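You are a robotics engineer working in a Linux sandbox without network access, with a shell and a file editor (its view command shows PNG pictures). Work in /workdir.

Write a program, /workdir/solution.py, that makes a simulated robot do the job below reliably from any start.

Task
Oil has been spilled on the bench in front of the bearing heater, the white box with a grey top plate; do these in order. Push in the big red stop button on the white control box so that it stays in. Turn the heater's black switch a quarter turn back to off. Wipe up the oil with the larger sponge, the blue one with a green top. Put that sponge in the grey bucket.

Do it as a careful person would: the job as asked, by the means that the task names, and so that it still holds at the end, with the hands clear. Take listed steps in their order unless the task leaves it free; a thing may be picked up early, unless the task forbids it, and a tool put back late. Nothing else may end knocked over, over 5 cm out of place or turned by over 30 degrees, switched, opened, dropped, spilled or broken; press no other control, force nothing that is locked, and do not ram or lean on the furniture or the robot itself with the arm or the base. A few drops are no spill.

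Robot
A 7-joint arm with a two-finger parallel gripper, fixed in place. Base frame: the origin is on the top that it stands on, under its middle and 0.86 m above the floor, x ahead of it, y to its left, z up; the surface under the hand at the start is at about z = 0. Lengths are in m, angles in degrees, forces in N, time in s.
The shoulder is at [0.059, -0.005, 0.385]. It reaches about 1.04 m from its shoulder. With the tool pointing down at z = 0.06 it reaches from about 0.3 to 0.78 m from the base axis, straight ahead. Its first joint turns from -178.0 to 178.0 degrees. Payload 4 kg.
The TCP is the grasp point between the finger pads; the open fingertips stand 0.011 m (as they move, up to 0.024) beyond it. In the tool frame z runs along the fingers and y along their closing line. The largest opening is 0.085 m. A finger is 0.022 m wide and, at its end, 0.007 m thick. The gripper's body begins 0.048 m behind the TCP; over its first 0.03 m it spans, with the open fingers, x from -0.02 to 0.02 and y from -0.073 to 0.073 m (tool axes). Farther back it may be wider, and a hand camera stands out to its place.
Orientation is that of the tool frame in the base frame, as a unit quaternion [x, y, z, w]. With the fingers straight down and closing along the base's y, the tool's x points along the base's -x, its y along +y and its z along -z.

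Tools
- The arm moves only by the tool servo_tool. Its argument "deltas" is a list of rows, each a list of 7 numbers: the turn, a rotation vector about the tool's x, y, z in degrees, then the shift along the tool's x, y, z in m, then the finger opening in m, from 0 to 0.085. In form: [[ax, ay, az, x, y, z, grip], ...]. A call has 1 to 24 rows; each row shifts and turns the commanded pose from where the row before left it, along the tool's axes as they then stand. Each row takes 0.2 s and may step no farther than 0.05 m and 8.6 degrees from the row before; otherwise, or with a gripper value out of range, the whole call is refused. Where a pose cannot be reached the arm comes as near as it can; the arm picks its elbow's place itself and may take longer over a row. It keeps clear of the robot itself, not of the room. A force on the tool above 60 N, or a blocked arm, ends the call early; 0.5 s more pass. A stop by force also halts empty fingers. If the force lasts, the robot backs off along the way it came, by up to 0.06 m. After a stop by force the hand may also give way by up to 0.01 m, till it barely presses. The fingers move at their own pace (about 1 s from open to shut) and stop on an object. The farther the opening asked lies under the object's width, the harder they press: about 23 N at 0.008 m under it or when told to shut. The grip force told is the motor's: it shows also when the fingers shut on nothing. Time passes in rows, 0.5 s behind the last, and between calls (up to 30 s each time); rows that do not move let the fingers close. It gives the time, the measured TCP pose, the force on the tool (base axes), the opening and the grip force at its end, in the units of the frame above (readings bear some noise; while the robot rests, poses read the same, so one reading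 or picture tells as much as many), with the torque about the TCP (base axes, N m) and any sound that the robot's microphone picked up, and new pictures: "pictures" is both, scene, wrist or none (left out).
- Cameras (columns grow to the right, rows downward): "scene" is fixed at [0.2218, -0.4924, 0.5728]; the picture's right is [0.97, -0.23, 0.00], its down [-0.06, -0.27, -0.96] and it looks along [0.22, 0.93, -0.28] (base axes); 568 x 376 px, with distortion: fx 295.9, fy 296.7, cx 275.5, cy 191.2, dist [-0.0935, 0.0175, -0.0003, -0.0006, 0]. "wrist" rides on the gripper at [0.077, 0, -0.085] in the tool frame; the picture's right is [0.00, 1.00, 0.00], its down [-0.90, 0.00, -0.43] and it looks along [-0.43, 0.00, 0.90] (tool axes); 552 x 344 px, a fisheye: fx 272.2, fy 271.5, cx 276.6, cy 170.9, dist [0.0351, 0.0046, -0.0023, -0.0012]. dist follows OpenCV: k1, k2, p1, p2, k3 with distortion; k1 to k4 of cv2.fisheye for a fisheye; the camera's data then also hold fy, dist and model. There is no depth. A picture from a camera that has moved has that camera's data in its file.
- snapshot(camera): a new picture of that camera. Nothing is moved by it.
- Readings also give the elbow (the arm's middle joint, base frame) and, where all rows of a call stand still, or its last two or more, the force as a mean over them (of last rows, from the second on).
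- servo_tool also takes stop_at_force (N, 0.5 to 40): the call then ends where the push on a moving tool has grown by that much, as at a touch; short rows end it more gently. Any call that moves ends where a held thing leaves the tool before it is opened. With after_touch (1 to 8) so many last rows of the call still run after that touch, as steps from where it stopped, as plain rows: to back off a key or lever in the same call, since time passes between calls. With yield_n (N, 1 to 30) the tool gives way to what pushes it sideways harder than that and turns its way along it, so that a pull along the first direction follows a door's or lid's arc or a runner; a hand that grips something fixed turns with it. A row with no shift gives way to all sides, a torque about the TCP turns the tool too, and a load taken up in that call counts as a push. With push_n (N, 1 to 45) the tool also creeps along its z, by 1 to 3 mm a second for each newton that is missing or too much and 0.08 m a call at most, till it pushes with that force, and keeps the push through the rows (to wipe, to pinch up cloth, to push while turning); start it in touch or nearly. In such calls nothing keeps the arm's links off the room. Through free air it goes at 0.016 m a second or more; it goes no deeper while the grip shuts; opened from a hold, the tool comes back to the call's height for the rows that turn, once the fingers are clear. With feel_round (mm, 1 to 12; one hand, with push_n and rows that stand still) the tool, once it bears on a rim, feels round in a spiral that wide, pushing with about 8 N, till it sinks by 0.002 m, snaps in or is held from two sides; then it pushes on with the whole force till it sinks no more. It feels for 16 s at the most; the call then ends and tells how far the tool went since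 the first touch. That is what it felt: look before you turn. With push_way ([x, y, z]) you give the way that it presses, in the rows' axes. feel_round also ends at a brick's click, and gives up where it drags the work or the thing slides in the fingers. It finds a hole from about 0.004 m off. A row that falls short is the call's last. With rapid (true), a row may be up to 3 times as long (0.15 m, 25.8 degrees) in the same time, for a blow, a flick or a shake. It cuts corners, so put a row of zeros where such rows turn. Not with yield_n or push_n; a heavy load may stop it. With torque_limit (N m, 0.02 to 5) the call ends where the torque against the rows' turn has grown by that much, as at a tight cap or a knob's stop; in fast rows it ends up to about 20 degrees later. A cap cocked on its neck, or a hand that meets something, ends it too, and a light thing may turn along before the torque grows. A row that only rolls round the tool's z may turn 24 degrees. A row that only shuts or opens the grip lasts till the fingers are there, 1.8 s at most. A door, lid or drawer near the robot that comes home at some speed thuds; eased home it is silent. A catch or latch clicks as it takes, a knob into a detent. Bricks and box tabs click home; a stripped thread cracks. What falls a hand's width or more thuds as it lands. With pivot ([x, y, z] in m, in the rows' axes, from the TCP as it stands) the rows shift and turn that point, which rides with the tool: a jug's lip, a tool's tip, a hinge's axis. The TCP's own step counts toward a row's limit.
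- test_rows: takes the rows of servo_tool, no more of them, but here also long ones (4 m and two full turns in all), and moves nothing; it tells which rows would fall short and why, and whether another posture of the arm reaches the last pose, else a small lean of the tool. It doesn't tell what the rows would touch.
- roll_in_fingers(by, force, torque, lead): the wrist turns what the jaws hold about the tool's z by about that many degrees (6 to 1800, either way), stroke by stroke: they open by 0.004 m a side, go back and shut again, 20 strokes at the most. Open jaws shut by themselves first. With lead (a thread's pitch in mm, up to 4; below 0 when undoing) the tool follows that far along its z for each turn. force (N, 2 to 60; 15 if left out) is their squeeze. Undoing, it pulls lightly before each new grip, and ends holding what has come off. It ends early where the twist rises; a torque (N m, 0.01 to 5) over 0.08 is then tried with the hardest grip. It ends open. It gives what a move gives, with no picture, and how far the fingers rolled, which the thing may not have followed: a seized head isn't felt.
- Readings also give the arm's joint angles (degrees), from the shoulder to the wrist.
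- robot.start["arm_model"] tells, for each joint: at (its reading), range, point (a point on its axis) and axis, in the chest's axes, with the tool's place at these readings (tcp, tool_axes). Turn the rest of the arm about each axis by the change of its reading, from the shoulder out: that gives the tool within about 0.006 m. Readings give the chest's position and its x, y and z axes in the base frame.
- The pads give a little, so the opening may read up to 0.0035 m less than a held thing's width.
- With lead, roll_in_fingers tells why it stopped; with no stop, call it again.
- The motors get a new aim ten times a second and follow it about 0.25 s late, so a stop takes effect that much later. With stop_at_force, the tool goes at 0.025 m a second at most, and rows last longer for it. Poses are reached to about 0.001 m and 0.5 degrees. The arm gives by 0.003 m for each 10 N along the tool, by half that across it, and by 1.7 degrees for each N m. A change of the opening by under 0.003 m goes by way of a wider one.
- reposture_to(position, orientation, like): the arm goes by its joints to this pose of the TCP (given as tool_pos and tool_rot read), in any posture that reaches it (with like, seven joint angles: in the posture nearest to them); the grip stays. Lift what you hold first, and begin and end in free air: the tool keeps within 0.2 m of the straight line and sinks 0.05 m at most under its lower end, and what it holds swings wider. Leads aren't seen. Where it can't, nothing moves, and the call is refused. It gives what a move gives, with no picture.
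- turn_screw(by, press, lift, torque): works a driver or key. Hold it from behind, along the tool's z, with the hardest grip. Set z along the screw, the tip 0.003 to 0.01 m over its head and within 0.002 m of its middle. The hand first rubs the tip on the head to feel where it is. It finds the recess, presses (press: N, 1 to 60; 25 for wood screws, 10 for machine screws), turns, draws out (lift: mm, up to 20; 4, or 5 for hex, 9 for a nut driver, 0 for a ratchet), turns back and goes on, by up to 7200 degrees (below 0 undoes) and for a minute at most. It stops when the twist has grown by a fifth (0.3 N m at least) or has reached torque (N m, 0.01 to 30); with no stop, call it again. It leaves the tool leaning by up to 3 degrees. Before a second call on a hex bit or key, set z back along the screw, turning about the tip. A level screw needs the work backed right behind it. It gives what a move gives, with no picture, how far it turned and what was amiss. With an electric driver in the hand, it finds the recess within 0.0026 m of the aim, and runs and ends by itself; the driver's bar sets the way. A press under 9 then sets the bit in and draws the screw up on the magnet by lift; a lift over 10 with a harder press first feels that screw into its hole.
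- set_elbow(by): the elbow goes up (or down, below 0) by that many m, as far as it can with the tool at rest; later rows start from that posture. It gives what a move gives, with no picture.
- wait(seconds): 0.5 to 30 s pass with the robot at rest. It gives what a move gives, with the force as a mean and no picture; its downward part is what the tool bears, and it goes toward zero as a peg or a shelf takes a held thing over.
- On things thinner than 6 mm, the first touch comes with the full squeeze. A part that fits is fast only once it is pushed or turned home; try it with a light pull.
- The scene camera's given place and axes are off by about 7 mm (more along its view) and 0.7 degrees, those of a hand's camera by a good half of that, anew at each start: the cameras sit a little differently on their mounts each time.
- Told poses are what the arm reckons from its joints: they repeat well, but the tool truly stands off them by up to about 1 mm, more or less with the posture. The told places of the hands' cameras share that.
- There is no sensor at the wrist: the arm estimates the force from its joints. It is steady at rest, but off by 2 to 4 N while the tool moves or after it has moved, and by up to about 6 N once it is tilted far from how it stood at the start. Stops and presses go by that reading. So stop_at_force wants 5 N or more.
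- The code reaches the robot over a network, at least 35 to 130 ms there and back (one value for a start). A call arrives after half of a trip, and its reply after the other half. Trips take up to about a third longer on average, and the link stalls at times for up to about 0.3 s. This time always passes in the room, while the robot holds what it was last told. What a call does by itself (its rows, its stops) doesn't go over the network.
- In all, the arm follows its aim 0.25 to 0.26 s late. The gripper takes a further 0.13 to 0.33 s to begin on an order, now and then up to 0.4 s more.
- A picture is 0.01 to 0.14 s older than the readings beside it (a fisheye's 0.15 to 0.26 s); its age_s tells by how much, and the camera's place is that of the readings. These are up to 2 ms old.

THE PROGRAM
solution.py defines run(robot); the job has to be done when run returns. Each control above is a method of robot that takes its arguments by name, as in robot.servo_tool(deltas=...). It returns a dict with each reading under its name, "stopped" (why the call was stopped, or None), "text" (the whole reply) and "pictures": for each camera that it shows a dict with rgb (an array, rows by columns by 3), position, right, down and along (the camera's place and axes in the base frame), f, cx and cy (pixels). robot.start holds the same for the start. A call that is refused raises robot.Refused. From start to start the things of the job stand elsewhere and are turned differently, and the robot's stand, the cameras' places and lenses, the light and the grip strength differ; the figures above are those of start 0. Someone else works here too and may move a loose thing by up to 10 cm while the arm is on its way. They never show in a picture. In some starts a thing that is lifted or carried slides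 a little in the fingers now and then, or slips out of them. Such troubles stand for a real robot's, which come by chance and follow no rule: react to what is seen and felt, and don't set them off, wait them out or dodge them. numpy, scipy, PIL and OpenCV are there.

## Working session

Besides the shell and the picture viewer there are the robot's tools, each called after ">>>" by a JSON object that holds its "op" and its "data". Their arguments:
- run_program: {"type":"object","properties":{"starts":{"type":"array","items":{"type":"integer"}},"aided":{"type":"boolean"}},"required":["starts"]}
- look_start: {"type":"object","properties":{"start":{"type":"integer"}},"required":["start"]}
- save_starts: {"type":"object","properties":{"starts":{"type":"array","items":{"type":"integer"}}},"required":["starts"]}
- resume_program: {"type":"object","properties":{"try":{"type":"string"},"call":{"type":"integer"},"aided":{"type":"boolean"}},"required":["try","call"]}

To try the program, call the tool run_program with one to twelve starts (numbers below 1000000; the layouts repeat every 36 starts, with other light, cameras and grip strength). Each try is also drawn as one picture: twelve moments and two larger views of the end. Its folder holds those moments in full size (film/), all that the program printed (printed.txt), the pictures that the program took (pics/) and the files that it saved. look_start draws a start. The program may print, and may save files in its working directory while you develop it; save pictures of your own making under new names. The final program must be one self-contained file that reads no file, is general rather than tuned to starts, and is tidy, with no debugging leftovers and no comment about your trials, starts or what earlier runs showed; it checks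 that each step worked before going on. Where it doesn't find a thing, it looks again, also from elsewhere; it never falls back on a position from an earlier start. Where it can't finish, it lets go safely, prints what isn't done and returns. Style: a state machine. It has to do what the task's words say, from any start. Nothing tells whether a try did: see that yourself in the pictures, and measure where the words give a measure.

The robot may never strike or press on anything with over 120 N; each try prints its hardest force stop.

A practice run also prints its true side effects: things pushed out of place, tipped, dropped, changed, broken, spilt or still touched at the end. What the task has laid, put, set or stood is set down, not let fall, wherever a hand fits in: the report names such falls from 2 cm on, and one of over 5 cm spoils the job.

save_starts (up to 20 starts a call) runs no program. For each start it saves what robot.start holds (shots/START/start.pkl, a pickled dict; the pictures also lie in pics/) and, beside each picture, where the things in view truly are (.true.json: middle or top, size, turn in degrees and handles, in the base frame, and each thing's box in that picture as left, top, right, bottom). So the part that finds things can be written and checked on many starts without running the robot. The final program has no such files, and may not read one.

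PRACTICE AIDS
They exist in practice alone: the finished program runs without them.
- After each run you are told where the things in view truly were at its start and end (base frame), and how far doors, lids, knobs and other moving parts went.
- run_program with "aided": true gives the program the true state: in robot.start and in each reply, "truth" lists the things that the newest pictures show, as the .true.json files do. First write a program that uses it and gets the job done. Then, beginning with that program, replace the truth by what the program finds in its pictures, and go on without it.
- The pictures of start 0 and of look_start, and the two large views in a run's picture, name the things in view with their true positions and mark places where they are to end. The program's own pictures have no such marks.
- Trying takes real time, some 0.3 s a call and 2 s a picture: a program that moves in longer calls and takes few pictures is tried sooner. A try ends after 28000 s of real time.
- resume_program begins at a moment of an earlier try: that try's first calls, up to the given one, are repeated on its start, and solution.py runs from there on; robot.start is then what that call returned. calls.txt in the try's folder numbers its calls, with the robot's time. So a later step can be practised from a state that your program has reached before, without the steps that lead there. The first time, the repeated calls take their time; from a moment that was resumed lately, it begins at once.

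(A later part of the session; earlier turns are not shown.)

View /workdir/v/a.png

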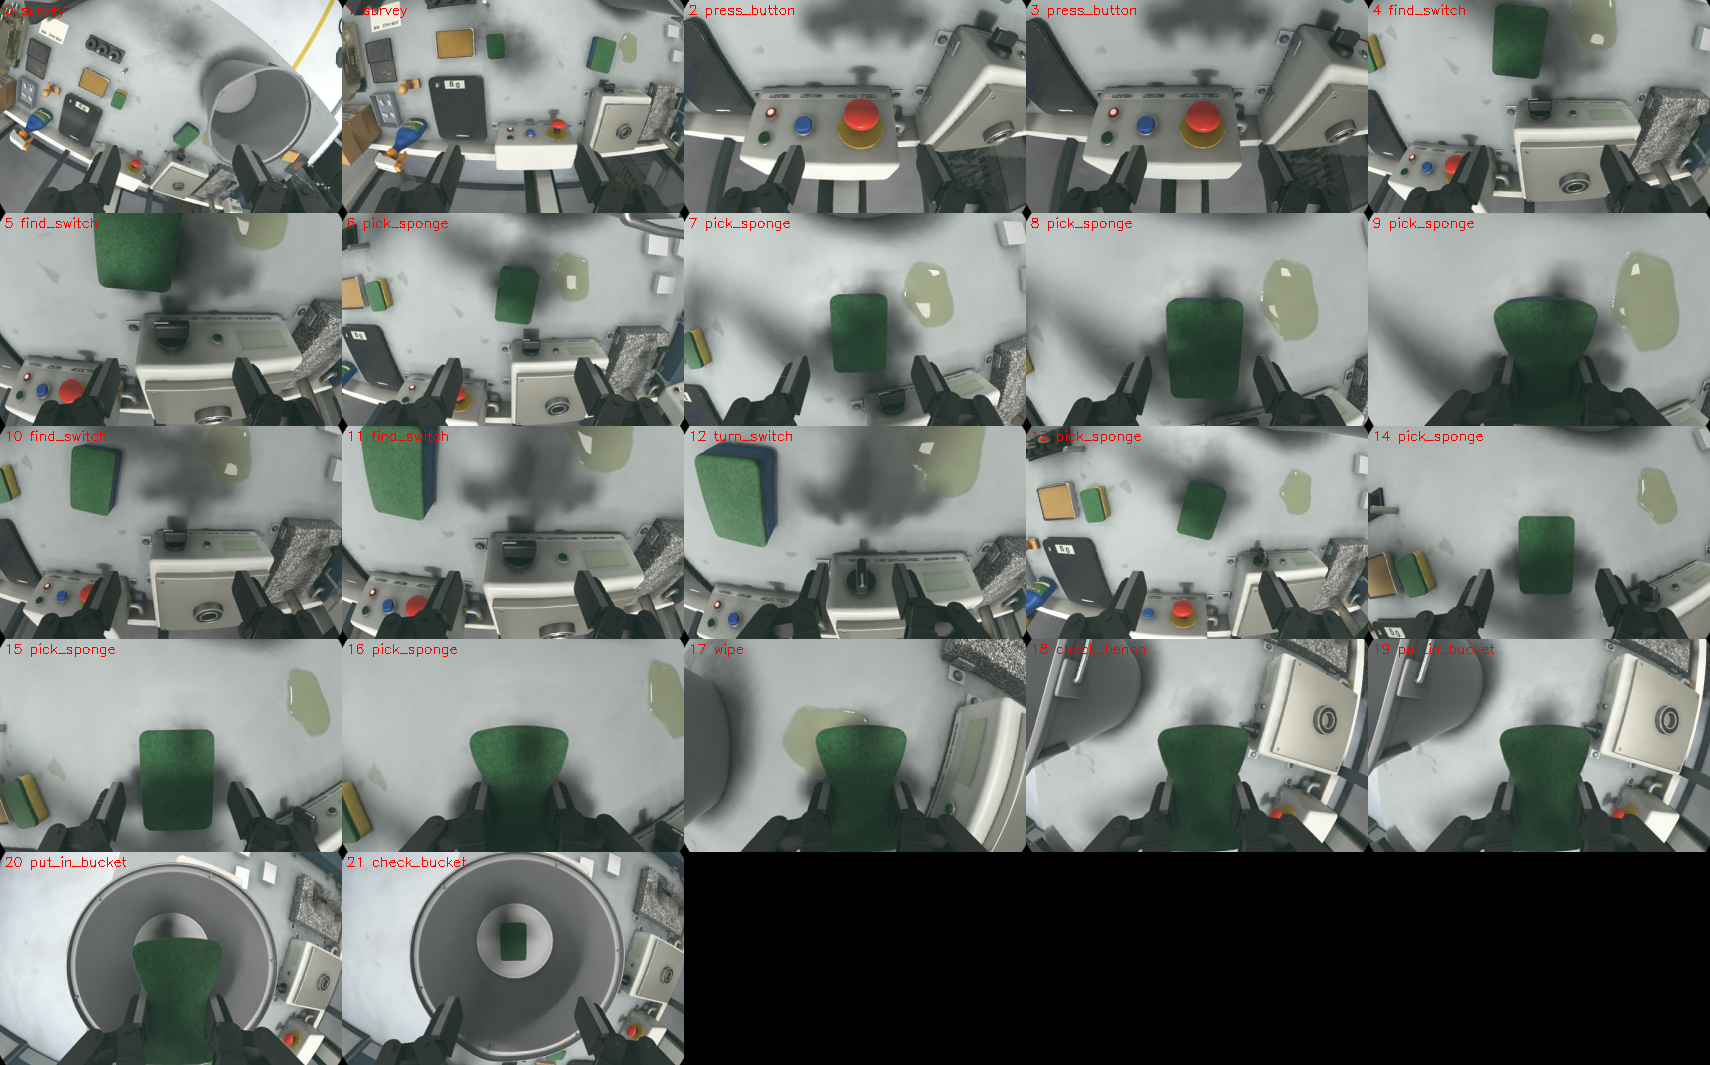

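```bash
cd /workdir && cat mk.sh && wc -l src/*.py && cat src/a_head.py src/b_arm.py
```

```text
#!/bin/bash
cd /workdir
case $1 in
 stub) cat src/a_head.py src/b_arm.py src/stub.py src/c_plan.py src/d_job.py src/dev.py > solution.py;;
 dev) cat src/a_head.py src/b_arm.py src/v_see.py src/c_plan.py src/d_job.py src/dev.py > solution.py;;
 final) cat src/a_head.py src/b_arm.py src/v_see.py src/c_plan.py src/d_job.py > solution.py;;
esac
  117 src/a_head.py
  186 src/b_arm.py
  127 src/c_plan.py
  394 src/d_job.py
   39 src/dev.py
   22 src/stub.py
  368 src/v_see.py
 1253 total
"""Clear an oil spill at a bearing heater.

A state machine pushes the stop button, turns the heater's switch off, wipes up the oil
with the large sponge and sets that sponge down in the bucket. Things are found in the
hand camera's pictures, and each step is checked before the next one begins.

A pose is (x, y, z, side, lean, roll), in metres and degrees:
    side  the compass direction in which the hand camera stands out from the hand,
    lean  how far the fingers point toward that side instead of straight down,
    roll  a turn about the level line toward that side.
"""
import itertools

import cv2
import numpy as np
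from scipy import ndimage, optimize
from scipy.spatial.transform import Rotation

UP = np.array([0.0, 0.0, 1.0])

# The gripper
OPEN = 0.085
PAD_HALF_WIDTH = 0.011
PAD_THICKNESS = 0.007
CAMERA_PLACE = np.array([0.077, 0.0, -0.085])

# Sizes of the things
BUTTON_HEIGHT, BUTTON_RADIUS, BUTTON_HALF_DEPTH, BUTTON_TRAVEL = 0.075, 0.02, 0.008, 0.006
KNOB_HEIGHT, KNOB_RADIUS, DISC_DEPTH, KNOB_DEPTH, BAR_HALF_THICKNESS = 0.045, 0.016, 0.009, 0.0275, 0.004
SPONGE_FLAT, SPONGE_ON_EDGE = (0.09, 0.06, 0.032), (0.09, 0.032, 0.06)
BUCKET_HEIGHT, BUCKET_TOP_RADIUS, BUCKET_FOOT_RADIUS, BUCKET_HANDLE_RADIUS = 0.265, 0.133, 0.1, 0.148
RIM_HEIGHT, RIM_RADIUS, RIM_HALF_WIDTH = 0.25, 0.138, 0.008

# Room taken by fixed things: (inward from, to), (along from, to), top.
AROUND_KNOB = (((0.0, 0.2), (-0.04, 0.16), 0.082),          # the heater
               ((0.015, 0.2), (-0.025, 0.145), 0.1),        # its plate and the bearing
               ((-0.02, 0.2), (0.19, 0.36), 0.06),          # the gauge's base
               ((0.01, 0.2), (0.22, 0.34), 0.33),           # the gauge
               ((0.17, 0.4), (-1.0, 1.0), 0.6))             # the wall and its pegs
AROUND_BUTTON = (((0.04, 0.13), (-0.16, 0.045), 0.132),     # the control box
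                 ((0.028, 0.04), (-0.15, -0.05), 0.105))    # its other controls

# How the job is done
PRESS, SWITCH, WIPE, STOW = ('push in the stop button', 'turn the heater off', 'wipe up the oil',
                             'put the sponge in the bucket')
LOOKOUTS = ((35, 0.47, 0.48), (5, 0.55, 0.38), (20, 0.5, 0.44), (-20, 0.5, 0.44),     # bearing, distance, height
            (60, 0.45, 0.48), (-45, 0.45, 0.48))
KNOB_OPENING, BUCKET_OPENING = 0.05, 0.078
SQUEEZE = 0.63                              # of the sponge's width
SPILL_AREA, DROP_AREA = 3e-4, 5e-5          # the least that is taken for the spill, and for a rest of it
WIPE_ROUNDS = 2
OVER_BUCKET = (BUCKET_HEIGHT + 0.055) * UP


class Trouble(Exception):
    """A step did not work out."""


def unit(vector):
    return np.asarray(vector, float) / np.linalg.norm(vector)


def wrapped(angle):
    return (angle + 180.0) % 360.0 - 180.0


def compass(vector):
    vector = np.asarray(vector)
    return np.degrees(np.arctan2(vector[..., 1], vector[..., 0]))


def direction(angle):
    return np.array([np.cos(np.radians(angle)), np.sin(np.radians(angle)), 0.0])


def at_height(point, z):
    return np.array([point[0], point[1], z])


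def level_axes(angle):
    """Rows: the level direction at this angle, the one to its left, and up."""
    return np.array([direction(angle), direction(angle + 90.0), UP])


def tool_axes(poses):
    """The tool's axes (as columns) for one pose or an array of them."""
    side, lean, roll = np.moveaxis(np.asarray(poses, float)[..., 3:], -1, 0)
    angles = np.stack([side, roll + 180.0, lean], -1)
    return Rotation.from_euler('ZXY', angles, degrees=True).as_matrix()


def pose_at(point, side, lean=0.0, roll=0.0, tool_point=(0.0, 0.0, 0.0)):
    """The pose that puts tool_point at point, with side wound within the wrist's range."""
    bearing = compass(point)
    pose = np.array([*point, bearing + wrapped(side - bearing), lean, roll])
    pose[:3] -= tool_axes(pose) @ np.asarray(tool_point, float)
    return pose


def shifted(pose, shift):
    return np.r_[pose[:3] + shift, pose[3:]]


def between(poses, step, turn):
    """Poses along the straight legs through these poses, the first one left out."""
    out = []
    for start, end in zip(poses[:-1], poses[1:]):
        count = max(np.linalg.norm(end[:3] - start[:3]) / step, np.abs(end[3:] - start[3:]).sum() / turn)
        out.extend(np.linspace(start, end, int(np.ceil(max(count - 1e-6, 1))) + 1)[1:])
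    return np.array(out)


def fingertip(opening):
    """How far the fingertips stand beyond the TCP."""
    return 0.024 - 0.013 * (opening / OPEN) ** 2.6


class Arm:
    """Moves the tool through poses and keeps the newest readings."""

    def __init__(self, robot):
        self.robot = robot
        self.reading = robot.start
        self.opening = OPEN
        self.heard = ''
        self.aim = self.measured(compass(self.position) + self.reading['joint angles'][-1])

    @property
    def position(self):
        return np.array(self.reading['tool_pos'], float)

    @property
    def force(self):
        return np.array(self.reading.get('mean force', self.reading['wrist_force']), float)

    def measured(self, near_side):
        side, roll, lean = (Rotation.from_quat(self.reading['tool_rot'])).as_euler('ZXY', degrees=True)
        if abs(lean) > 90.0:
            side, roll, lean = side + 180.0, 180.0 - roll, lean + 180.0
        return np.r_[self.position, near_side + wrapped(side - near_side), wrapped(lean), wrapped(roll - 180.0)]

    def send(self, poses, **options):
        """One call through these poses. True if it ran to its end."""
        chain = np.vstack([self.aim, poses])
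        axes = tool_axes(chain)
        rows = [[*Rotation.from_matrix(before.T @ after).as_rotvec(degrees=True), *(before.T @ shift), self.opening]
                for before, after, shift in zip(axes, axes[1:], np.diff(chain[:, :3], axis=0))]
        self.reading = self.robot.servo_tool(deltas=np.array(rows).tolist(), pictures='none', **options)
        self.heard += str(self.reading.get('heard', ''))
        fell_short = any(key.startswith('out of reach') for key in self.reading)
        if not self.reading['stopped'] and not fell_short:
            self.aim = chain[-1]
            return True
        self.aim = self.measured(chain[len(chain) // 2, 3])
        return False

    def move(self, *poses, step=0.03, turn=7.0, **options):
        """Straight legs through the poses. True if the last one was reached."""
        way = between([self.aim, *poses], step, turn)
        return all(self.send(way[first:first + 24], **options) for first in range(0, len(way), 24))

    def take_posture(self, pose):
        """Goes to the pose with the elbow straight above the shoulder's line to it."""
        bearing = float(compass(pose))
        self.reading = self.robot.reposture_to(position=pose[:3].tolist(),
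                                               orientation=Rotation.from_matrix(tool_axes(pose)).as_quat().tolist(),
                                               like=[bearing, 20.0, 0.0, 70.0, 0.0, 90.0, float(pose[3]) - bearing])
        self.aim = self.measured(pose[3]) if self.reading['stopped'] else pose

    def rest(self, rows=2):
        self.send([self.aim] * rows)

    def settle(self, pose):
        """In free air: comes to rest at the pose, making up for what the arm is off by."""
        for _ in range(2):
            if np.linalg.norm(self.position - pose[:3]) < 0.0025:
                return
            self.aim = self.measured(self.aim[3])
            self.move(pose, step=0.01)

    def grip(self, opening):
        if opening != self.opening:
            self.opening = opening
            self.rest(1)

    def picture(self):
        self.rest(1)
        return self.robot.snapshot(camera='wrist')['pictures']['wrist']


class Room:
    """What stands around, and how much room and reach a pose of the arm leaves."""

    def __init__(self, start):
        model = start['arm_model']
        joints = np.array(model['point']) @ np.array(start['chest axes']) + start['chest position']
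        self.shoulder = joints[1]
        self.upper_arm = np.linalg.norm(joints[3] - joints[1])
        self.forearm = np.linalg.norm(joints[5] - joints[3])
        self.hand_length = np.linalg.norm(np.array(model['tcp']) - model['point'][5])
        self.wrist_bend = model['range'][5][1]
        self.inward = None
        self.button = None
        self.knob = None
        self.bucket = None

    @staticmethod
    def hand_balls(opening):
        """The hand as balls (x, y, z, radius) in the tool's axes."""
        tip, half = fingertip(opening), opening / 2
        balls = [(0.0, 0.0, z, 0.04) for z in np.arange(-0.105, -0.27, -0.03)]
        balls += [(0.0, 0.0, -0.31, 0.05), (0.055, 0.0, -0.115, 0.012), (0.055, 0.0, -0.155, 0.018)]
        for s in (-1, 1):
            balls += [(x, s * (half + 0.003), tip - 0.005, 0.005) for x in (-0.006, 0.006)]
            balls += [(0.0, s * (half + 0.006), tip - 0.025, 0.011), (0.0, s * (half + 0.012), tip - 0.047, 0.015)]
            balls += [(0.0, s * (0.043 + 0.118 * opening), z, 0.02) for z in (-0.058, -0.078)]
            balls += [(0.082, s * 0.012, -0.097, 0.018), (-0.042, s * 0.008, -0.104, 0.02),
                      (0.055, s * 0.03, -0.155, 0.018)]
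        return np.array(balls)

    def balls(self, poses, opening):
        """Middles and radii of the hand's and forearm's balls, and the reach to spare, for each pose."""
        poses = np.atleast_2d(poses)
        axes, hand = tool_axes(poses), self.hand_balls(opening)
        wrist = poses[:, :3] - self.hand_length * axes[:, :, 2]
        span = np.linalg.norm(wrist - self.shoulder, axis=1, keepdims=True)
        out = (wrist - self.shoulder) / span
        above = UP - out * out[:, 2:]
        above /= np.linalg.norm(above, axis=1, keepdims=True)
        along = (self.upper_arm ** 2 - self.forearm ** 2 + span ** 2) / (2 * span)
        elbow = self.shoulder + along * out + np.sqrt(np.maximum(self.upper_arm ** 2 - along ** 2, 0)) * above
        bend = np.degrees(np.arccos(np.clip(((wrist - elbow) * axes[:, :, 2]).sum(1) / self.forearm, -1, 1)))
        twist = np.abs(poses[:, 3] - compass(wrist - self.shoulder))
        spare = np.min([self.upper_arm + self.forearm - 0.004 - span[:, 0],
                        0.003 * (self.wrist_bend - 3 - bend), 0.003 * (172 - twist)], axis=0)
        forearm = wrist[:, None] + np.linspace(0.15, 1, 6)[:, None] * (elbow - wrist)[:, None]
        middles = np.concatenate([poses[:, None, :3] + np.einsum('pij,bj->pbi', axes, hand[:, :3]), forearm], 1)
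        return middles, np.r_[hand[:, 3], [0.05] * 6], spare

    @staticmethod
    def from_box(points, origin, angle, box):
        """Distance of points from a box that stands on the bench."""
        low, high = np.array([box[0][0], box[1][0], -1.0]), np.array([box[0][1], box[1][1], box[2]])
        local = (points - at_height(origin, 0.0)) @ level_axes(angle).T
        outside = np.maximum(low - local, local - high)
        return np.linalg.norm(np.maximum(outside, 0), axis=-1) + np.minimum(outside.max(-1), 0)

    def from_bucket(self, points, hollow=False):
        out, z = np.linalg.norm(points[..., :2] - self.bucket[:2], axis=-1), points[..., 2]
        beside = out - np.interp(z, [0, BUCKET_HEIGHT], [BUCKET_FOOT_RADIUS, BUCKET_TOP_RADIUS])
        over = z - BUCKET_HEIGHT
        if hollow:
            return np.where(over > 0, np.hypot(np.minimum(beside + 0.004, 0), over), -beside - 0.004)
        wall = np.hypot(np.maximum(beside, 0), np.maximum(over, 0)) + np.minimum(np.maximum(beside, over), 0)
        handle = np.hypot(out - BUCKET_HANDLE_RADIUS, over + 0.025) - 0.01
        return np.minimum(wall - 0.003, handle)

    def in_bucket(self, point):
        return (self.bucket is not None and point[2] < BUCKET_HEIGHT + 0.04
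                and np.linalg.norm(point[:2] - self.bucket[:2]) < BUCKET_FOOT_RADIUS)

    def from_things(self, points, controls=True):
        """Distance of points from the fixed things and the bucket. Without controls, from the bucket alone."""
        gaps = [self.from_bucket(points)]
        if controls:
            cap = ((-BUTTON_HALF_DEPTH, 0.04), (-BUTTON_RADIUS, BUTTON_RADIUS), BUTTON_HEIGHT + BUTTON_RADIUS)
            knob = ((-KNOB_DEPTH, 0.0), (-KNOB_RADIUS, KNOB_RADIUS), KNOB_HEIGHT + KNOB_RADIUS)
            gaps += [self.from_box(points, self.knob, self.inward, box) for box in (*AROUND_KNOB, knob)]
            gaps += [self.from_box(points, self.button, self.inward, box) for box in (*AROUND_BUTTON, cap)]
        return np.min(gaps, axis=0)

    def margins(self, poses, opening, controls=True, load=None):
        """For each pose the least of its room and its reach to spare. load: balls of what is held."""
        middles, radii, spare = self.balls(poses, opening)
        room = (self.from_things(middles, controls) - radii).min(1)
        if load is not None:
            poses = np.atleast_2d(poses)
            held = poses[:, None, :3] + np.einsum('pij,bj->pbi', tool_axes(poses), load[:, :3])
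            room = np.minimum(room, (self.from_things(held, controls) - load[:, 3]).min(1))
        return np.minimum(room, spare)

    def route(self, start, end, opening, load=None, lowest=0.0):
        """The lowest way from pose to pose that keeps clear of everything, or else the clearest."""
        def raised(pose, z, aside):
            pose = shifted(pose, max(z - pose[2], 0.0) * UP + aside * unit(at_height(pose[:3] - self.bucket, 0.0)))
            while self.balls(pose, opening)[2][0] < 0.012 and np.linalg.norm(pose[:2]) > 0.55:
                pose = shifted(pose, -0.01 * unit(at_height(pose, 0.0)))
            return pose

        enough = min(0.03, self.margins([start, end], opening, load=load).min() - 0.003)
        near = np.linalg.norm(end[:2] - start[:2]) < 0.06
        heights = [z for z in ([0.0] if near else []) + [0.14, 0.2, 0.27, 0.35, 0.41] if z >= lowest]
        best, best_margin = None, -np.inf
        for z, aside in itertools.product(heights, (0.0, 0.05)):
            way = [raised(start, z, aside), raised(end, z, aside), end] if z else [end]
            margin = self.margins(between([start, *way], 0.015, 8.0), opening, load=load).min()
            if margin >= enough:
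                return way
            if margin > best_margin:
                best, best_margin = way, margin
        return best
```

```bash
cd /workdir && cat src/d_job.py src/dev.py
```

```text
class Job:
    """The state machine. Each state does one step, checks it and names the next state."""

    VISITS = {'begin': 1, 'survey': 4, 'press_button': 5, 'find_switch': 7, 'turn_switch': 10, 'pick_sponge': 16,
              'park_sponge': 8, 'wipe': 10, 'check_bench': 10, 'put_in_bucket': 10, 'check_bucket': 4}

    def __init__(self, robot):
        self.robot = robot
        self.arm = Arm(robot)
        self.room = Room(robot.start)
        self.camera = HandCamera(robot.start)
        self.visits = dict.fromkeys(self.VISITS, 0)
        self.to_do = [PRESS, SWITCH, WIPE, STOW]
        self.open_handed = [robot.start['pictures']['wrist']]
        self.overviews = []
        self.cap_when_out = None
        self.pointer = None
        self.sponge = None
        self.oil = None
        self.hold = None

    def run(self):
        state = 'begin'
        while state != 'finished':
            self.visits[state] += 1
            if self.visits[state] > self.VISITS[state]:
                return self.give_up(f'too many attempts at {state}')
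            try:
                state = getattr(self, state)()
            except SpongeLost:
                print('The sponge has left the fingers.')
                self.sponge, self.hold = self.hold.sponge_at(self.arm.aim), None
                self.back_off()
                state = 'pick_sponge'
            except (Trouble, self.robot.Refused) as trouble:
                print(f'{state}: {trouble}')
                self.back_off()
        print('The job is done.')

    def back_off(self):
        """Up a little, or all the way out of the bucket."""
        rise = BUCKET_HEIGHT + 0.085 - self.arm.aim[2] if self.room.in_bucket(self.arm.aim) else 0.03
        self.arm.move(shifted(self.arm.aim, rise * UP), step=0.01, stop_at_force=15)

    def give_up(self, reason):
        try:
            if self.hold:
                self.set_down(self.parking_pose())
        except (Trouble, SpongeLost, self.robot.Refused) as trouble:
            print(f'While setting the sponge down: {trouble!r}')
        self.arm.grip(OPEN)
        self.back_off()
        print(f'Stopped, {reason}. Not done: {"; ".join(self.to_do)}.')

    # Moving and looking

    def picture(self):
        picture = self.arm.picture()
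        if self.arm.opening == OPEN:
            self.open_handed.append(picture)
        return picture

    def look(self):
        return View(self.picture(), self.camera, self.arm.opening)

    def move(self, *poses, **options):
        """Like Arm.move, but tells when the sponge is lost on the way."""
        arrived = self.arm.move(*poses, **options)
        if self.hold and self.hold.gone(self.arm.reading):
            raise SpongeLost
        return arrived

    def travel(self, pose, lowest=0.0):
        load = self.hold.balls if self.hold else None
        known = self.room.knob is not None
        if not self.move(*(self.room.route(self.arm.aim, pose, self.arm.opening, load, lowest) if known else [pose])):
            raise Trouble(self.arm.reading['stopped'] or 'a pose was out of reach')
        self.arm.settle(pose)

    def look_down_on(self, point, distance):
        """A view of a point from the pose with the most room, the point being clear of hand and sponge."""
        slant = np.radians(2.0 if self.hold else 16.0)
        spot = CAMERA_PLACE + distance * np.array([-np.sin(slant), 0.0, np.cos(slant)])
        poses = np.array([pose_at(point, side, lean, tool_point=spot)
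                          for side in range(0, 360, 15) for lean in (-25, -12, 0, 15)])
        margins = self.room.margins(poses, self.arm.opening, load=self.hold.balls if self.hold else None)
        effort = np.abs(poses[:, 3:] - self.arm.aim[3:]).sum(1)
        self.travel(poses[np.argmax(np.minimum(margins, 0.03) - 5e-5 * effort)])
        return self.look()

    def lookouts(self):
        """Poses high over the bench, a little different for each survey."""
        aside = (0.0, 8.0, -8.0, 16.0)[max(self.visits['survey'] - 1, 0)]
        return [pose_at(at_height(out * direction(bearing + aside), z), bearing + aside + 130.0)
                for bearing, out, z in LOOKOUTS]

    # States: the controls

    def begin(self):
        try:
            self.arm.take_posture(self.lookouts()[0])
        except self.robot.Refused:
            self.travel(self.lookouts()[0])
        return 'survey'

    def survey(self):
        """Finds the button, the switch and the bucket, and as far as they show the sponge and the oil."""
        room, pictures = self.room, []
        self.arm.grip(OPEN)
        for pose in self.lookouts():
            self.travel(pose)
            pictures.append(self.picture())
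            if len(pictures) < 2:
                continue
            self.camera.calibrate(self.open_handed[:6])
            views = [View(picture, self.camera, OPEN) for picture in pictures]
            controls, bucket = find_controls(views), find_bucket(views)
            if controls and bucket is not None:
                (room.inward, room.button, room.knob), room.bucket = controls, bucket
                self.overviews = views
                self.sponge = find_sponge(views)
                self.oil = find_oil(views, room, SPILL_AREA)
                return 'press_button' if PRESS in self.to_do else 'find_switch'
        raise Trouble('the stop button, the switch or the bucket was not found')

    def press_button(self):
        """Pushes the cap with a corner of the shut fingers and measures how far it stays in."""
        arm, room = self.arm, self.room
        inward, side = direction(room.inward), room.inward + 180.0
        watch = pose_at(room.button - 0.055 * inward + 0.075 * UP, side, -30.0)
        arm.grip(OPEN)
        self.travel(watch)
        cap = fit_button(self.look(), room.button)
        if cap is None:
            print('The stop button does not show from close by.')
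            return 'survey'
        if self.cap_when_out is None:
            self.cap_when_out = room.button = cap
        corner = (-PAD_HALF_WIDTH, 0.0, fingertip(0.0))
        touch = pose_at(cap - BUTTON_HALF_DEPTH * inward, side, -35.0, tool_point=corner)
        ready = shifted(touch, -0.015 * inward)
        arm.grip(0.0)
        arm.move(shifted(ready, 0.02 * (UP - inward)), ready, step=0.015)
        arm.heard = ''
        arm.move(shifted(touch, 0.025 * inward), step=0.004, stop_at_force=12 + 5 * self.visits['press_button'])
        arm.move(ready, watch, step=0.015)
        arm.grip(OPEN)
        arm.settle(watch)
        cap = fit_button(self.look(), room.button)
        sunk = 0.0 if cap is None else (cap - self.cap_when_out) @ inward
        print(f'The stop button stays {1000 * sunk:.1f} mm in; heard: {arm.heard or "nothing"}.')
        if sunk < (0.4 if 'click' in arm.heard else 0.7) * BUTTON_TRAVEL:
            return 'press_button'
        self.to_do.remove(PRESS)
        return 'find_switch'

    def knob_pose(self, turn, lean, out=0.0):
        """The fingers around the knob's bar, the hand turned clockwise about the knob's axis by turn."""
        corner = (-PAD_HALF_WIDTH, 0.0, fingertip(0.01))
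        axes = level_axes(self.room.inward)
        point = self.room.knob - (DISC_DEPTH + 0.004 + out) * axes[0] - 0.003 * pointer_direction(turn, axes)
        return pose_at(point, self.room.inward + 180.0, lean, -turn, corner)

    def stroke_poses(self, widest, lean):
        return [self.knob_pose(turn, lean, out) for turn in np.linspace(0, widest, 5) for out in (0.0, 0.025)]

    def stroke_shape(self):
        """The widest turn, and the lean for it, with which the arm stays clear of the bucket."""
        shapes = list(itertools.product((36.0, 26.0, 18.0), (-30.0, -24.0, -18.0)))
        margins = [self.room.margins(self.stroke_poses(*shape), KNOB_OPENING, controls=False).min() for shape in shapes]
        return shapes[int(np.argmax(np.minimum(margins, 0.02)))]

    def find_switch(self):
        """Measures the knob from close by, and has the sponge moved if it lies in the way."""
        room = self.room
        inward = direction(room.inward)
        self.arm.grip(OPEN)
        pictures = []
        for out, z, lean in ((0.06, 0.13, -8.0), (0.04, 0.06, self.stroke_shape()[1])):
            self.travel(pose_at(room.knob - out * inward + z * UP, room.inward + 180.0, lean))
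            pictures.append(self.picture())
            if sight_knob(View(pictures[-1], self.camera, OPEN), room.knob, room.inward) is None:
                break
        self.camera.calibrate(self.open_handed[-8:])
        views = [View(picture, self.camera, OPEN) for picture in pictures]
        found = fit_knob(views, room.knob, room.inward)
        if found is None:
            print('The switch does not show from close by.')
            return 'survey'
        room.knob, self.pointer = found
        self.sponge = find_sponge(views) or self.sponge
        if self.sponge and self.visits['park_sponge'] < 3:
            middles, radii, _ = room.balls(self.stroke_poses(*self.stroke_shape()), KNOB_OPENING)
            if (self.sponge.distance(middles) - radii).min() < 0.002:
                return 'pick_sponge'
        return 'turn_switch'

    def turn_switch(self):
        """One stroke: grips the knob, turns it anticlockwise, lets go and reads its pointer."""
        arm, room = self.arm, self.room
        widest, lean = self.stroke_shape()
        start = float(np.clip(self.pointer, 0.0, widest))
        ready = self.knob_pose(start, lean, 0.025)
        arm.grip(KNOB_OPENING)
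        arm.move(ready, step=0.015)
        arm.settle(ready)
        if not arm.move(self.knob_pose(start, lean), step=0.006, stop_at_force=9):
            print('The fingers met something at the switch.')
            arm.move(ready, step=0.015)
            return 'find_switch'
        arm.grip(0.0)
        gripped = arm.reading['grip_width'] > BAR_HALF_THICKNESS
        if gripped:
            turns = np.linspace(start, -1.5, int(start / 3) + 2)[1:]
            arm.move(*[self.knob_pose(turn, lean) for turn in turns], torque_limit=1.5)
        arm.grip(KNOB_OPENING)
        arm.move(shifted(arm.aim, -0.025 * direction(room.inward)), step=0.01)
        arm.move(shifted(self.knob_pose(0.0, lean, 0.03), 0.025 * UP), step=0.015)
        sight = sight_knob(self.look(), room.knob, room.inward)
        if not gripped or sight is None:
            return 'find_switch'
        self.pointer = sight[1]
        print(f'The switch stands {self.pointer:.0f} degrees from off.')
        if abs(self.pointer) > 4.0:
            return 'turn_switch'
        self.to_do.remove(SWITCH)
        return 'pick_sponge'

    # States: the sponge

    def search_sponge(self):
        """Looks where the sponge was last seen, then all over the bench."""
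        if self.sponge and not self.room.in_bucket(self.sponge.middle):
            found = find_sponge([self.look_down_on(self.sponge.middle, 0.3)])
            if found:
                return found
        for pose in self.lookouts():
            self.travel(pose)
            found = find_sponge([self.look()])
            if found:
                return found
        self.sponge = None
        raise Trouble('the sponge was not found')

    def pick_sponge(self):
        """Comes down on the sponge, looking at it again on the way, and grips it across its width."""
        arm, room = self.arm, self.room
        arm.grip(OPEN)
        if self.sponge and room.in_bucket(self.sponge.middle) and self.to_do == [STOW]:
            return 'check_bucket'
        self.sponge = self.search_sponge()
        if room.in_bucket(self.sponge.middle) and self.to_do == [STOW]:
            return 'check_bucket'
        grasp = plan_grasp(room, self.sponge, self.oil if self.to_do[0] == WIPE else None)
        arm.grip(grasp.opening)
        self.travel(shifted(grasp.pose(self.sponge), 0.09 * UP))
        for height, next_height in ((0.09, 0.04), (0.04, 0.0)):
            seen = find_sponge([self.look()])
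            if seen is None or not seen.is_near(self.sponge):
                print('The sponge is no longer where it was.')
                self.sponge = seen or self.sponge
                return 'pick_sponge'
            self.sponge = seen
            arm.move(shifted(grasp.pose(seen), height * UP), step=0.01)
            if not arm.move(shifted(grasp.pose(seen), next_height * UP), step=0.01, stop_at_force=7):
                raise Trouble('the fingers met something beside the sponge')
        arm.grip(SQUEEZE * self.sponge.size[1])
        hold = Hold(arm.aim, arm.opening, self.sponge, self.look())
        if hold.gone(arm.reading) or not hold.shows:
            arm.grip(grasp.opening)
            raise Trouble('the fingers closed on nothing')
        self.hold = hold
        self.move(*plan_lift(room, hold, arm.aim), step=0.01)
        if SWITCH in self.to_do or not grasp.final:
            return 'park_sponge'
        return 'wipe' if WIPE in self.to_do else 'put_in_bucket'

    def parking_pose(self):
        spot = find_free_spot(self.overviews, self.room, self.oil)
        poses = np.array([self.hold.pose(spot, side) for side in range(0, 360, 15)])
        margins = self.room.margins(poses, OPEN, load=self.hold.balls)
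        return poses[np.argmax(np.minimum(margins, 0.03) - 5e-5 * np.abs(poses[:, 3] - self.arm.aim[3]))]

    def set_down(self, pose):
        self.travel(shifted(pose, 0.05 * UP))
        self.move(shifted(pose, 0.002 * UP), step=0.005, stop_at_force=6)
        self.sponge, self.hold = self.hold.sponge_at(self.arm.aim), None
        self.arm.grip(OPEN)
        self.arm.move(shifted(self.arm.aim, 0.06 * UP), step=0.015)

    def park_sponge(self):
        """Sets the sponge down on a free spot, out of the way and easy to grip."""
        self.set_down(self.parking_pose())
        return 'find_switch' if SWITCH in self.to_do else 'pick_sponge'

    def has_slid(self):
        view = self.look()
        if self.hold.gone(self.arm.reading) or held_shape(view).mean() < 0.005:
            raise SpongeLost
        if self.hold.is_firm(view):
            return False
        print('The sponge has slid in the fingers.')
        return True

    def search_oil(self):
        for along in (0.06, -0.04, 0.16):
            spot = at_height(self.room.knob, 0.0) + [-0.12, along, 0.0] @ level_axes(self.room.inward)
            oil = find_oil([self.look_down_on(spot, 0.36)], self.room, SPILL_AREA)
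            if oil is not None:
                return oil
        raise Trouble('the oil was not found')

    def wipe(self):
        """Presses the sponge lightly on the bench and goes to and fro over the oil in overlapping lanes."""
        arm = self.arm
        if self.oil is None:
            self.oil = self.search_oil()
        way, _ = plan_wipe(self.room, self.hold, self.oil)
        self.travel(shifted(way[0], 0.04 * UP))
        if self.has_slid():
            return 'park_sponge'
        arm.rest(3)
        free, lower = arm.force[2], 0.0
        self.move(way[0], step=0.006)
        for _ in range(4):
            arm.rest(3)
            push = arm.force[2] - free
            if 4.0 < push < 11.0:
                break
            lower = min(lower + (0.002 if push <= 4.0 else -0.003), 0.006)
            self.move(shifted(way[0], -lower * UP))
        way = [shifted(pose, -lower * UP) for pose in way]
        for _ in range(WIPE_ROUNDS):
            if not self.move(*way[1:], *way[-2::-1], step=0.012):
                raise Trouble('the wiping was cut short')
        self.move(shifted(arm.aim, 0.04 * UP), step=0.01)
        return 'check_bench'

    def check_bench(self):
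        view = self.look_down_on(self.oil.mean(0), 0.36)
        left = find_oil([view], self.room, DROP_AREA)
        if left is not None and self.visits['wipe'] < 5:
            print('Some oil is left.')
            self.oil = left
            return 'wipe'
        self.to_do.remove(WIPE)
        return 'put_in_bucket'

    def put_in_bucket(self):
        """Looks at the bucket from right above it, then lowers the sponge until it touches the floor."""
        arm, room = self.arm, self.room
        if self.has_slid():
            return 'park_sponge'
        self.travel(shifted(plan_drop(room, self.hold, arm.aim[3]), OVER_BUCKET), lowest=0.35)
        bucket = find_bucket([self.look()])
        if bucket is None:
            bucket = self.search_bucket()
        moved, room.bucket = np.linalg.norm(bucket - room.bucket), bucket
        if moved > 0.015:
            print('The bucket is no longer where it was.')
            return 'put_in_bucket'
        bottom = plan_drop(room, self.hold, arm.aim[3])
        self.move(shifted(bottom, OVER_BUCKET))
        if not self.move(shifted(bottom, 0.06 * UP), step=0.02):
            raise Trouble('the hand met the bucket')
        self.move(shifted(bottom, -0.002 * UP), step=0.005, stop_at_force=5)
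        self.hold = None
        arm.grip(BUCKET_OPENING)
        arm.move(shifted(arm.aim, 0.04 * UP), step=0.01)
        arm.move(shifted(bottom, OVER_BUCKET), step=0.02)
        return 'check_bucket'

    def search_bucket(self):
        for pose in self.lookouts():
            self.travel(pose, lowest=0.35)
            bucket = find_bucket([self.look()])
            if bucket is not None:
                return bucket
        raise Trouble('the bucket was not found')

    def check_bucket(self):
        """Looks down into the bucket for the sponge."""
        arm, room = self.arm, self.room
        arm.grip(OPEN)
        self.travel(pose_at(at_height(room.bucket, 0.0) + OVER_BUCKET + 0.03 * UP, arm.aim[3], 12.0))
        self.sponge = find_sponge([self.look()])
        if self.sponge is None or not room.in_bucket(self.sponge.middle):
            return 'pick_sponge'
        self.to_do.remove(STOW)
        return 'finished'


def run(robot):
    Job(robot).run()


TR={}
import pickle,time
LOG=[]
class Spy:
    def __init__(s,r):
        s.r=r; s.start=r.start; s.Refused=r.Refused; s.last=r.start; s.note(r.start); s.f=open('log.txt','w'); s.job=None; s.k=0
    def note(s,o):
        for t in o.get('truth',[]):
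            if t['name']=='bucket' and 'bucket' in TR and np.abs(np.array(t['centre'])-TR['bucket']['centre']).max()>0.003: print('  ** bucket moved',t['centre'])
            TR[t['name']]=t
    def __getattr__(s,name):
        f=getattr(s.r,name)
        def g(**k):
            o=f(**k); s.note(o)
            if name=='snapshot':
                p=dict(o['pictures']['wrist']); p['png']=cv2.imencode('.png',p.pop('rgb'))[1].tobytes()
                LOG.append(dict(pic=p,state=s.state,truth=dict(TR),aim=s.job.arm.aim.copy(),opening=s.job.arm.opening,held=s.job.hold is not None,pos=s.last['tool_pos'],rot=s.last['tool_rot']))
                s.f.write('   snap %d sponge %s\n'%(len(LOG)-1,TR.get('cleaning sponge',{}).get('centre')))
            else:
                s.k+=1; s.last=o
                s.f.write('%d %s t=%s n=%s %s pos=%s F=%s M=%s w=%s gf=%s j=%s %s %s %s\n'%(s.k,s.state,o['time_s'],len(k.get('deltas',[])),{a:b for a,b in k.items() if a not in('deltas','pictures','position','orientation','like')} or '',o['tool_pos'],o.get('mean force',o['wrist_force']),o['moment'],o['grip_width'],o['grasp_force'],[round(x) for x in o['joint angles']],o['stopped'] or '',o.get('heard',''),[v for a,v in o.items() if a.startswith('out of')] or ''))
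                if o['stopped'] and 'as much as was asked' not in o['stopped']: print('  ** stop',o['stopped'][:150])
                if 'thud' in str(o.get('heard','')): print('  ** heard',o['heard'])
            s.f.flush()
            return o
        return g
def run(robot):
    spy=Spy(robot); job=Job(spy); spy.job=job; spy.state=''; seq=[]
    for name in Job.VISITS:
        def wrap(name=name,f=getattr(job,name)):
            spy.state=name; seq.append(name); return f()
        setattr(job,name,wrap)
    try: job.run()
    finally:
        st={k:v for k,v in robot.start.items() if k!='pictures'}
        pickle.dump((st,LOG),open('views.pkl','wb'))
        print(' '.join(seq))
```

```bash
cd /workdir && cat src/c_plan.py
```

```text
class SpongeLost(Exception):
    """The sponge is no longer between the fingers."""


class Sponge:
    """The sponge as it lies: its middle, the direction of its length, and length, width and height."""

    def __init__(self, middle, angle, size):
        self.middle, self.angle, self.size = at_height(middle, size[2] / 2), angle, size

    def distance(self, points):
        length, width, height = self.size
        return Room.from_box(points, self.middle, self.angle,
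                             ((-length / 2, length / 2), (-width / 2, width / 2), height))

    def is_near(self, other):
        return (self.size == other.size and np.linalg.norm(self.middle - other.middle) < 0.015
                and abs(wrapped(2 * (self.angle - other.angle))) < 30.0)


class Grasp:
    """A way to take the sponge across its width. It is final if the sponge needn't be gripped anew."""

    def __init__(self, side, lean, roll, slide, opening):
        self.side, self.lean, self.roll, self.slide, self.opening = side, lean, roll, slide, opening
        self.final = True

    def pose(self, sponge):
        side = self.side + wrapped(2 * (sponge.angle - self.side)) / 2
        point = sponge.middle + self.slide * direction(side)
        return pose_at(point, side, self.lean, self.roll, (0.0, 0.0, 0.014))


class Hold:
    """The sponge in the hand: where it sits there and how it looked when it was gripped."""

    def __init__(self, pose, opening, sponge, view=None):
        axes = tool_axes(pose)
        self.tilt, self.opening, self.size = pose[4:], opening, sponge.size
        self.middle = (sponge.middle - pose[:3]) @ axes
        length, width, height = sponge.size
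        corners = np.array(list(itertools.product((0.016 - length / 2, length / 2 - 0.016),
                                                  (0.016 - width / 2, width / 2 - 0.016), (0.0,))))
        self.balls = np.c_[self.middle + corners @ level_axes(pose[3]) @ axes, [0.02] * 4]
        self.shape = None if view is None else held_shape(view)
        self.shows = view is not None and self.shape.mean() > 0.02

    def pose(self, point, side):
        """The pose in which the sponge lies flat on the bench at this point."""
        return pose_at(at_height(point, self.size[2] / 2), side, *self.tilt, self.middle)

    def sponge_at(self, pose):
        return Sponge(pose[:3] + tool_axes(pose) @ self.middle, pose[3], self.size)

    def gone(self, reading):
        return reading['grasp_force'] < 1.0 and reading['grip_width'] < self.opening + 0.001

    def is_firm(self, view):
        shape = held_shape(view)
        return (shape & self.shape).sum() > 0.7 * (shape | self.shape).sum()


def plan_wipe(room, hold, oil):
    """Lanes along the sponge's length over all the oil, in the direction that leaves most room."""
    plans = []
    for side in range(0, 360, 10):
        axes = level_axes(side)
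        along, across, _ = (oil @ axes.T).T
        inset = min(0.012, np.ptp(across) / 2)
        count = int(np.ceil((np.ptp(across) - 2 * inset) / (0.42 * hold.size[1]))) + 1
        way = []
        for index, lane in enumerate(np.linspace(across.min() + inset, across.max() - inset, count)):
            under = along[np.abs(across - lane) <= np.abs(across - lane).min() + 0.02]
            middle, half = (under.min() + under.max()) / 2, max(np.ptp(under) / 2, 0.025)
            ends = [np.array([middle + sign * half, lane, 0.0]) @ axes for sign in (-1, 1)]
            way += [hold.pose(end, side) for end in (ends[::-1] if index % 2 else ends)]
        margin = room.margins(way, hold.opening, load=hold.balls).min()
        plans.append((way, margin if np.ptp(np.array(way)[:, 3]) < 1.0 else -np.inf))
    return max(plans, key=lambda plan: plan[1])


def plan_grasp(room, sponge, oil):
    """The grasp with enough room at the sponge and, if there is oil to wipe, at the oil too."""
    opening, squeezed = sponge.size[1] + 0.018, SQUEEZE * sponge.size[1]
    options = []
    for lean in (15.0, 8.0, 22.0, 0.0, -12.0):
        model = Hold(Grasp(sponge.angle, lean, 0.0, 0.0, opening).pose(sponge), squeezed, sponge)
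        at_oil = 1.0 if oil is None else plan_wipe(room, model, oil)[1]
        for flip, roll, slide in itertools.product((0.0, 180.0), (0.0, -9.0, 9.0), (0.0, -0.012, 0.012)):
            grasp = Grasp(sponge.angle + flip, lean, roll, slide, opening)
            at_sponge = room.margins([shifted(grasp.pose(sponge), z * UP) for z in (0, 0.02, 0.05, 0.09)], opening).min()
            awkward = 0.0005 * abs(roll) + 0.25 * abs(slide) + 0.0001 * abs(lean - 12.0)
            options.append((grasp, at_sponge, at_oil, awkward))
    best_at_oil = max(option[2] for option in options)
    finals = [option for option in options
              if option[1] > 0.006 and option[2] >= min(0.012, best_at_oil - 0.003) and option[0].roll == 0.0]
    if finals:
        return max(finals, key=lambda option: min(option[1], 0.02) + min(option[2], 0.02) - option[3])[0]
    grasp = max(options, key=lambda option: min(option[1], 0.015) - option[3])[0]
    grasp.final = oil is None
    return grasp


def plan_lift(room, hold, pose):
    """The way off the bench, first out from under the controls if the sponge lies under one."""
    for out in (0.0, 0.015, 0.03):
        low = shifted(pose, 0.004 * UP - out * direction(room.inward))
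        way = [low, shifted(low, 0.035 * UP)]
        if room.margins(way, hold.opening, load=hold.balls).min() > 0.004:
            return way
    return [shifted(pose, 0.035 * UP)]


def plan_drop(room, hold, near_side):
    """The pose that sets the sponge on the bucket's floor with room between hand and wall."""
    poses, awkward = [], []
    for side, offset, upright in itertools.product(range(0, 360, 10), np.arange(-0.02, 0.021, 0.005), (0.0, 0.35)):
        tilt = hold.tilt * (1.0 - upright)
        poses.append(pose_at(at_height(room.bucket + offset * direction(side), hold.size[2] / 2), side, *tilt, hold.middle))
        awkward.append(0.02 * upright + 2e-5 * abs(poses[-1][3] - near_side))
    poses = np.array(poses)
    middles, radii, spare = room.balls(poses, BUCKET_OPENING)
    inside = (room.from_bucket(middles, hollow=True) - radii).min(1)
    above = room.margins(poses + np.r_[OVER_BUCKET, 0, 0, 0], hold.opening)
    return poses[np.argmax(inside + np.minimum(np.minimum(spare, above) - 0.02, 0.0) - awkward)]
```

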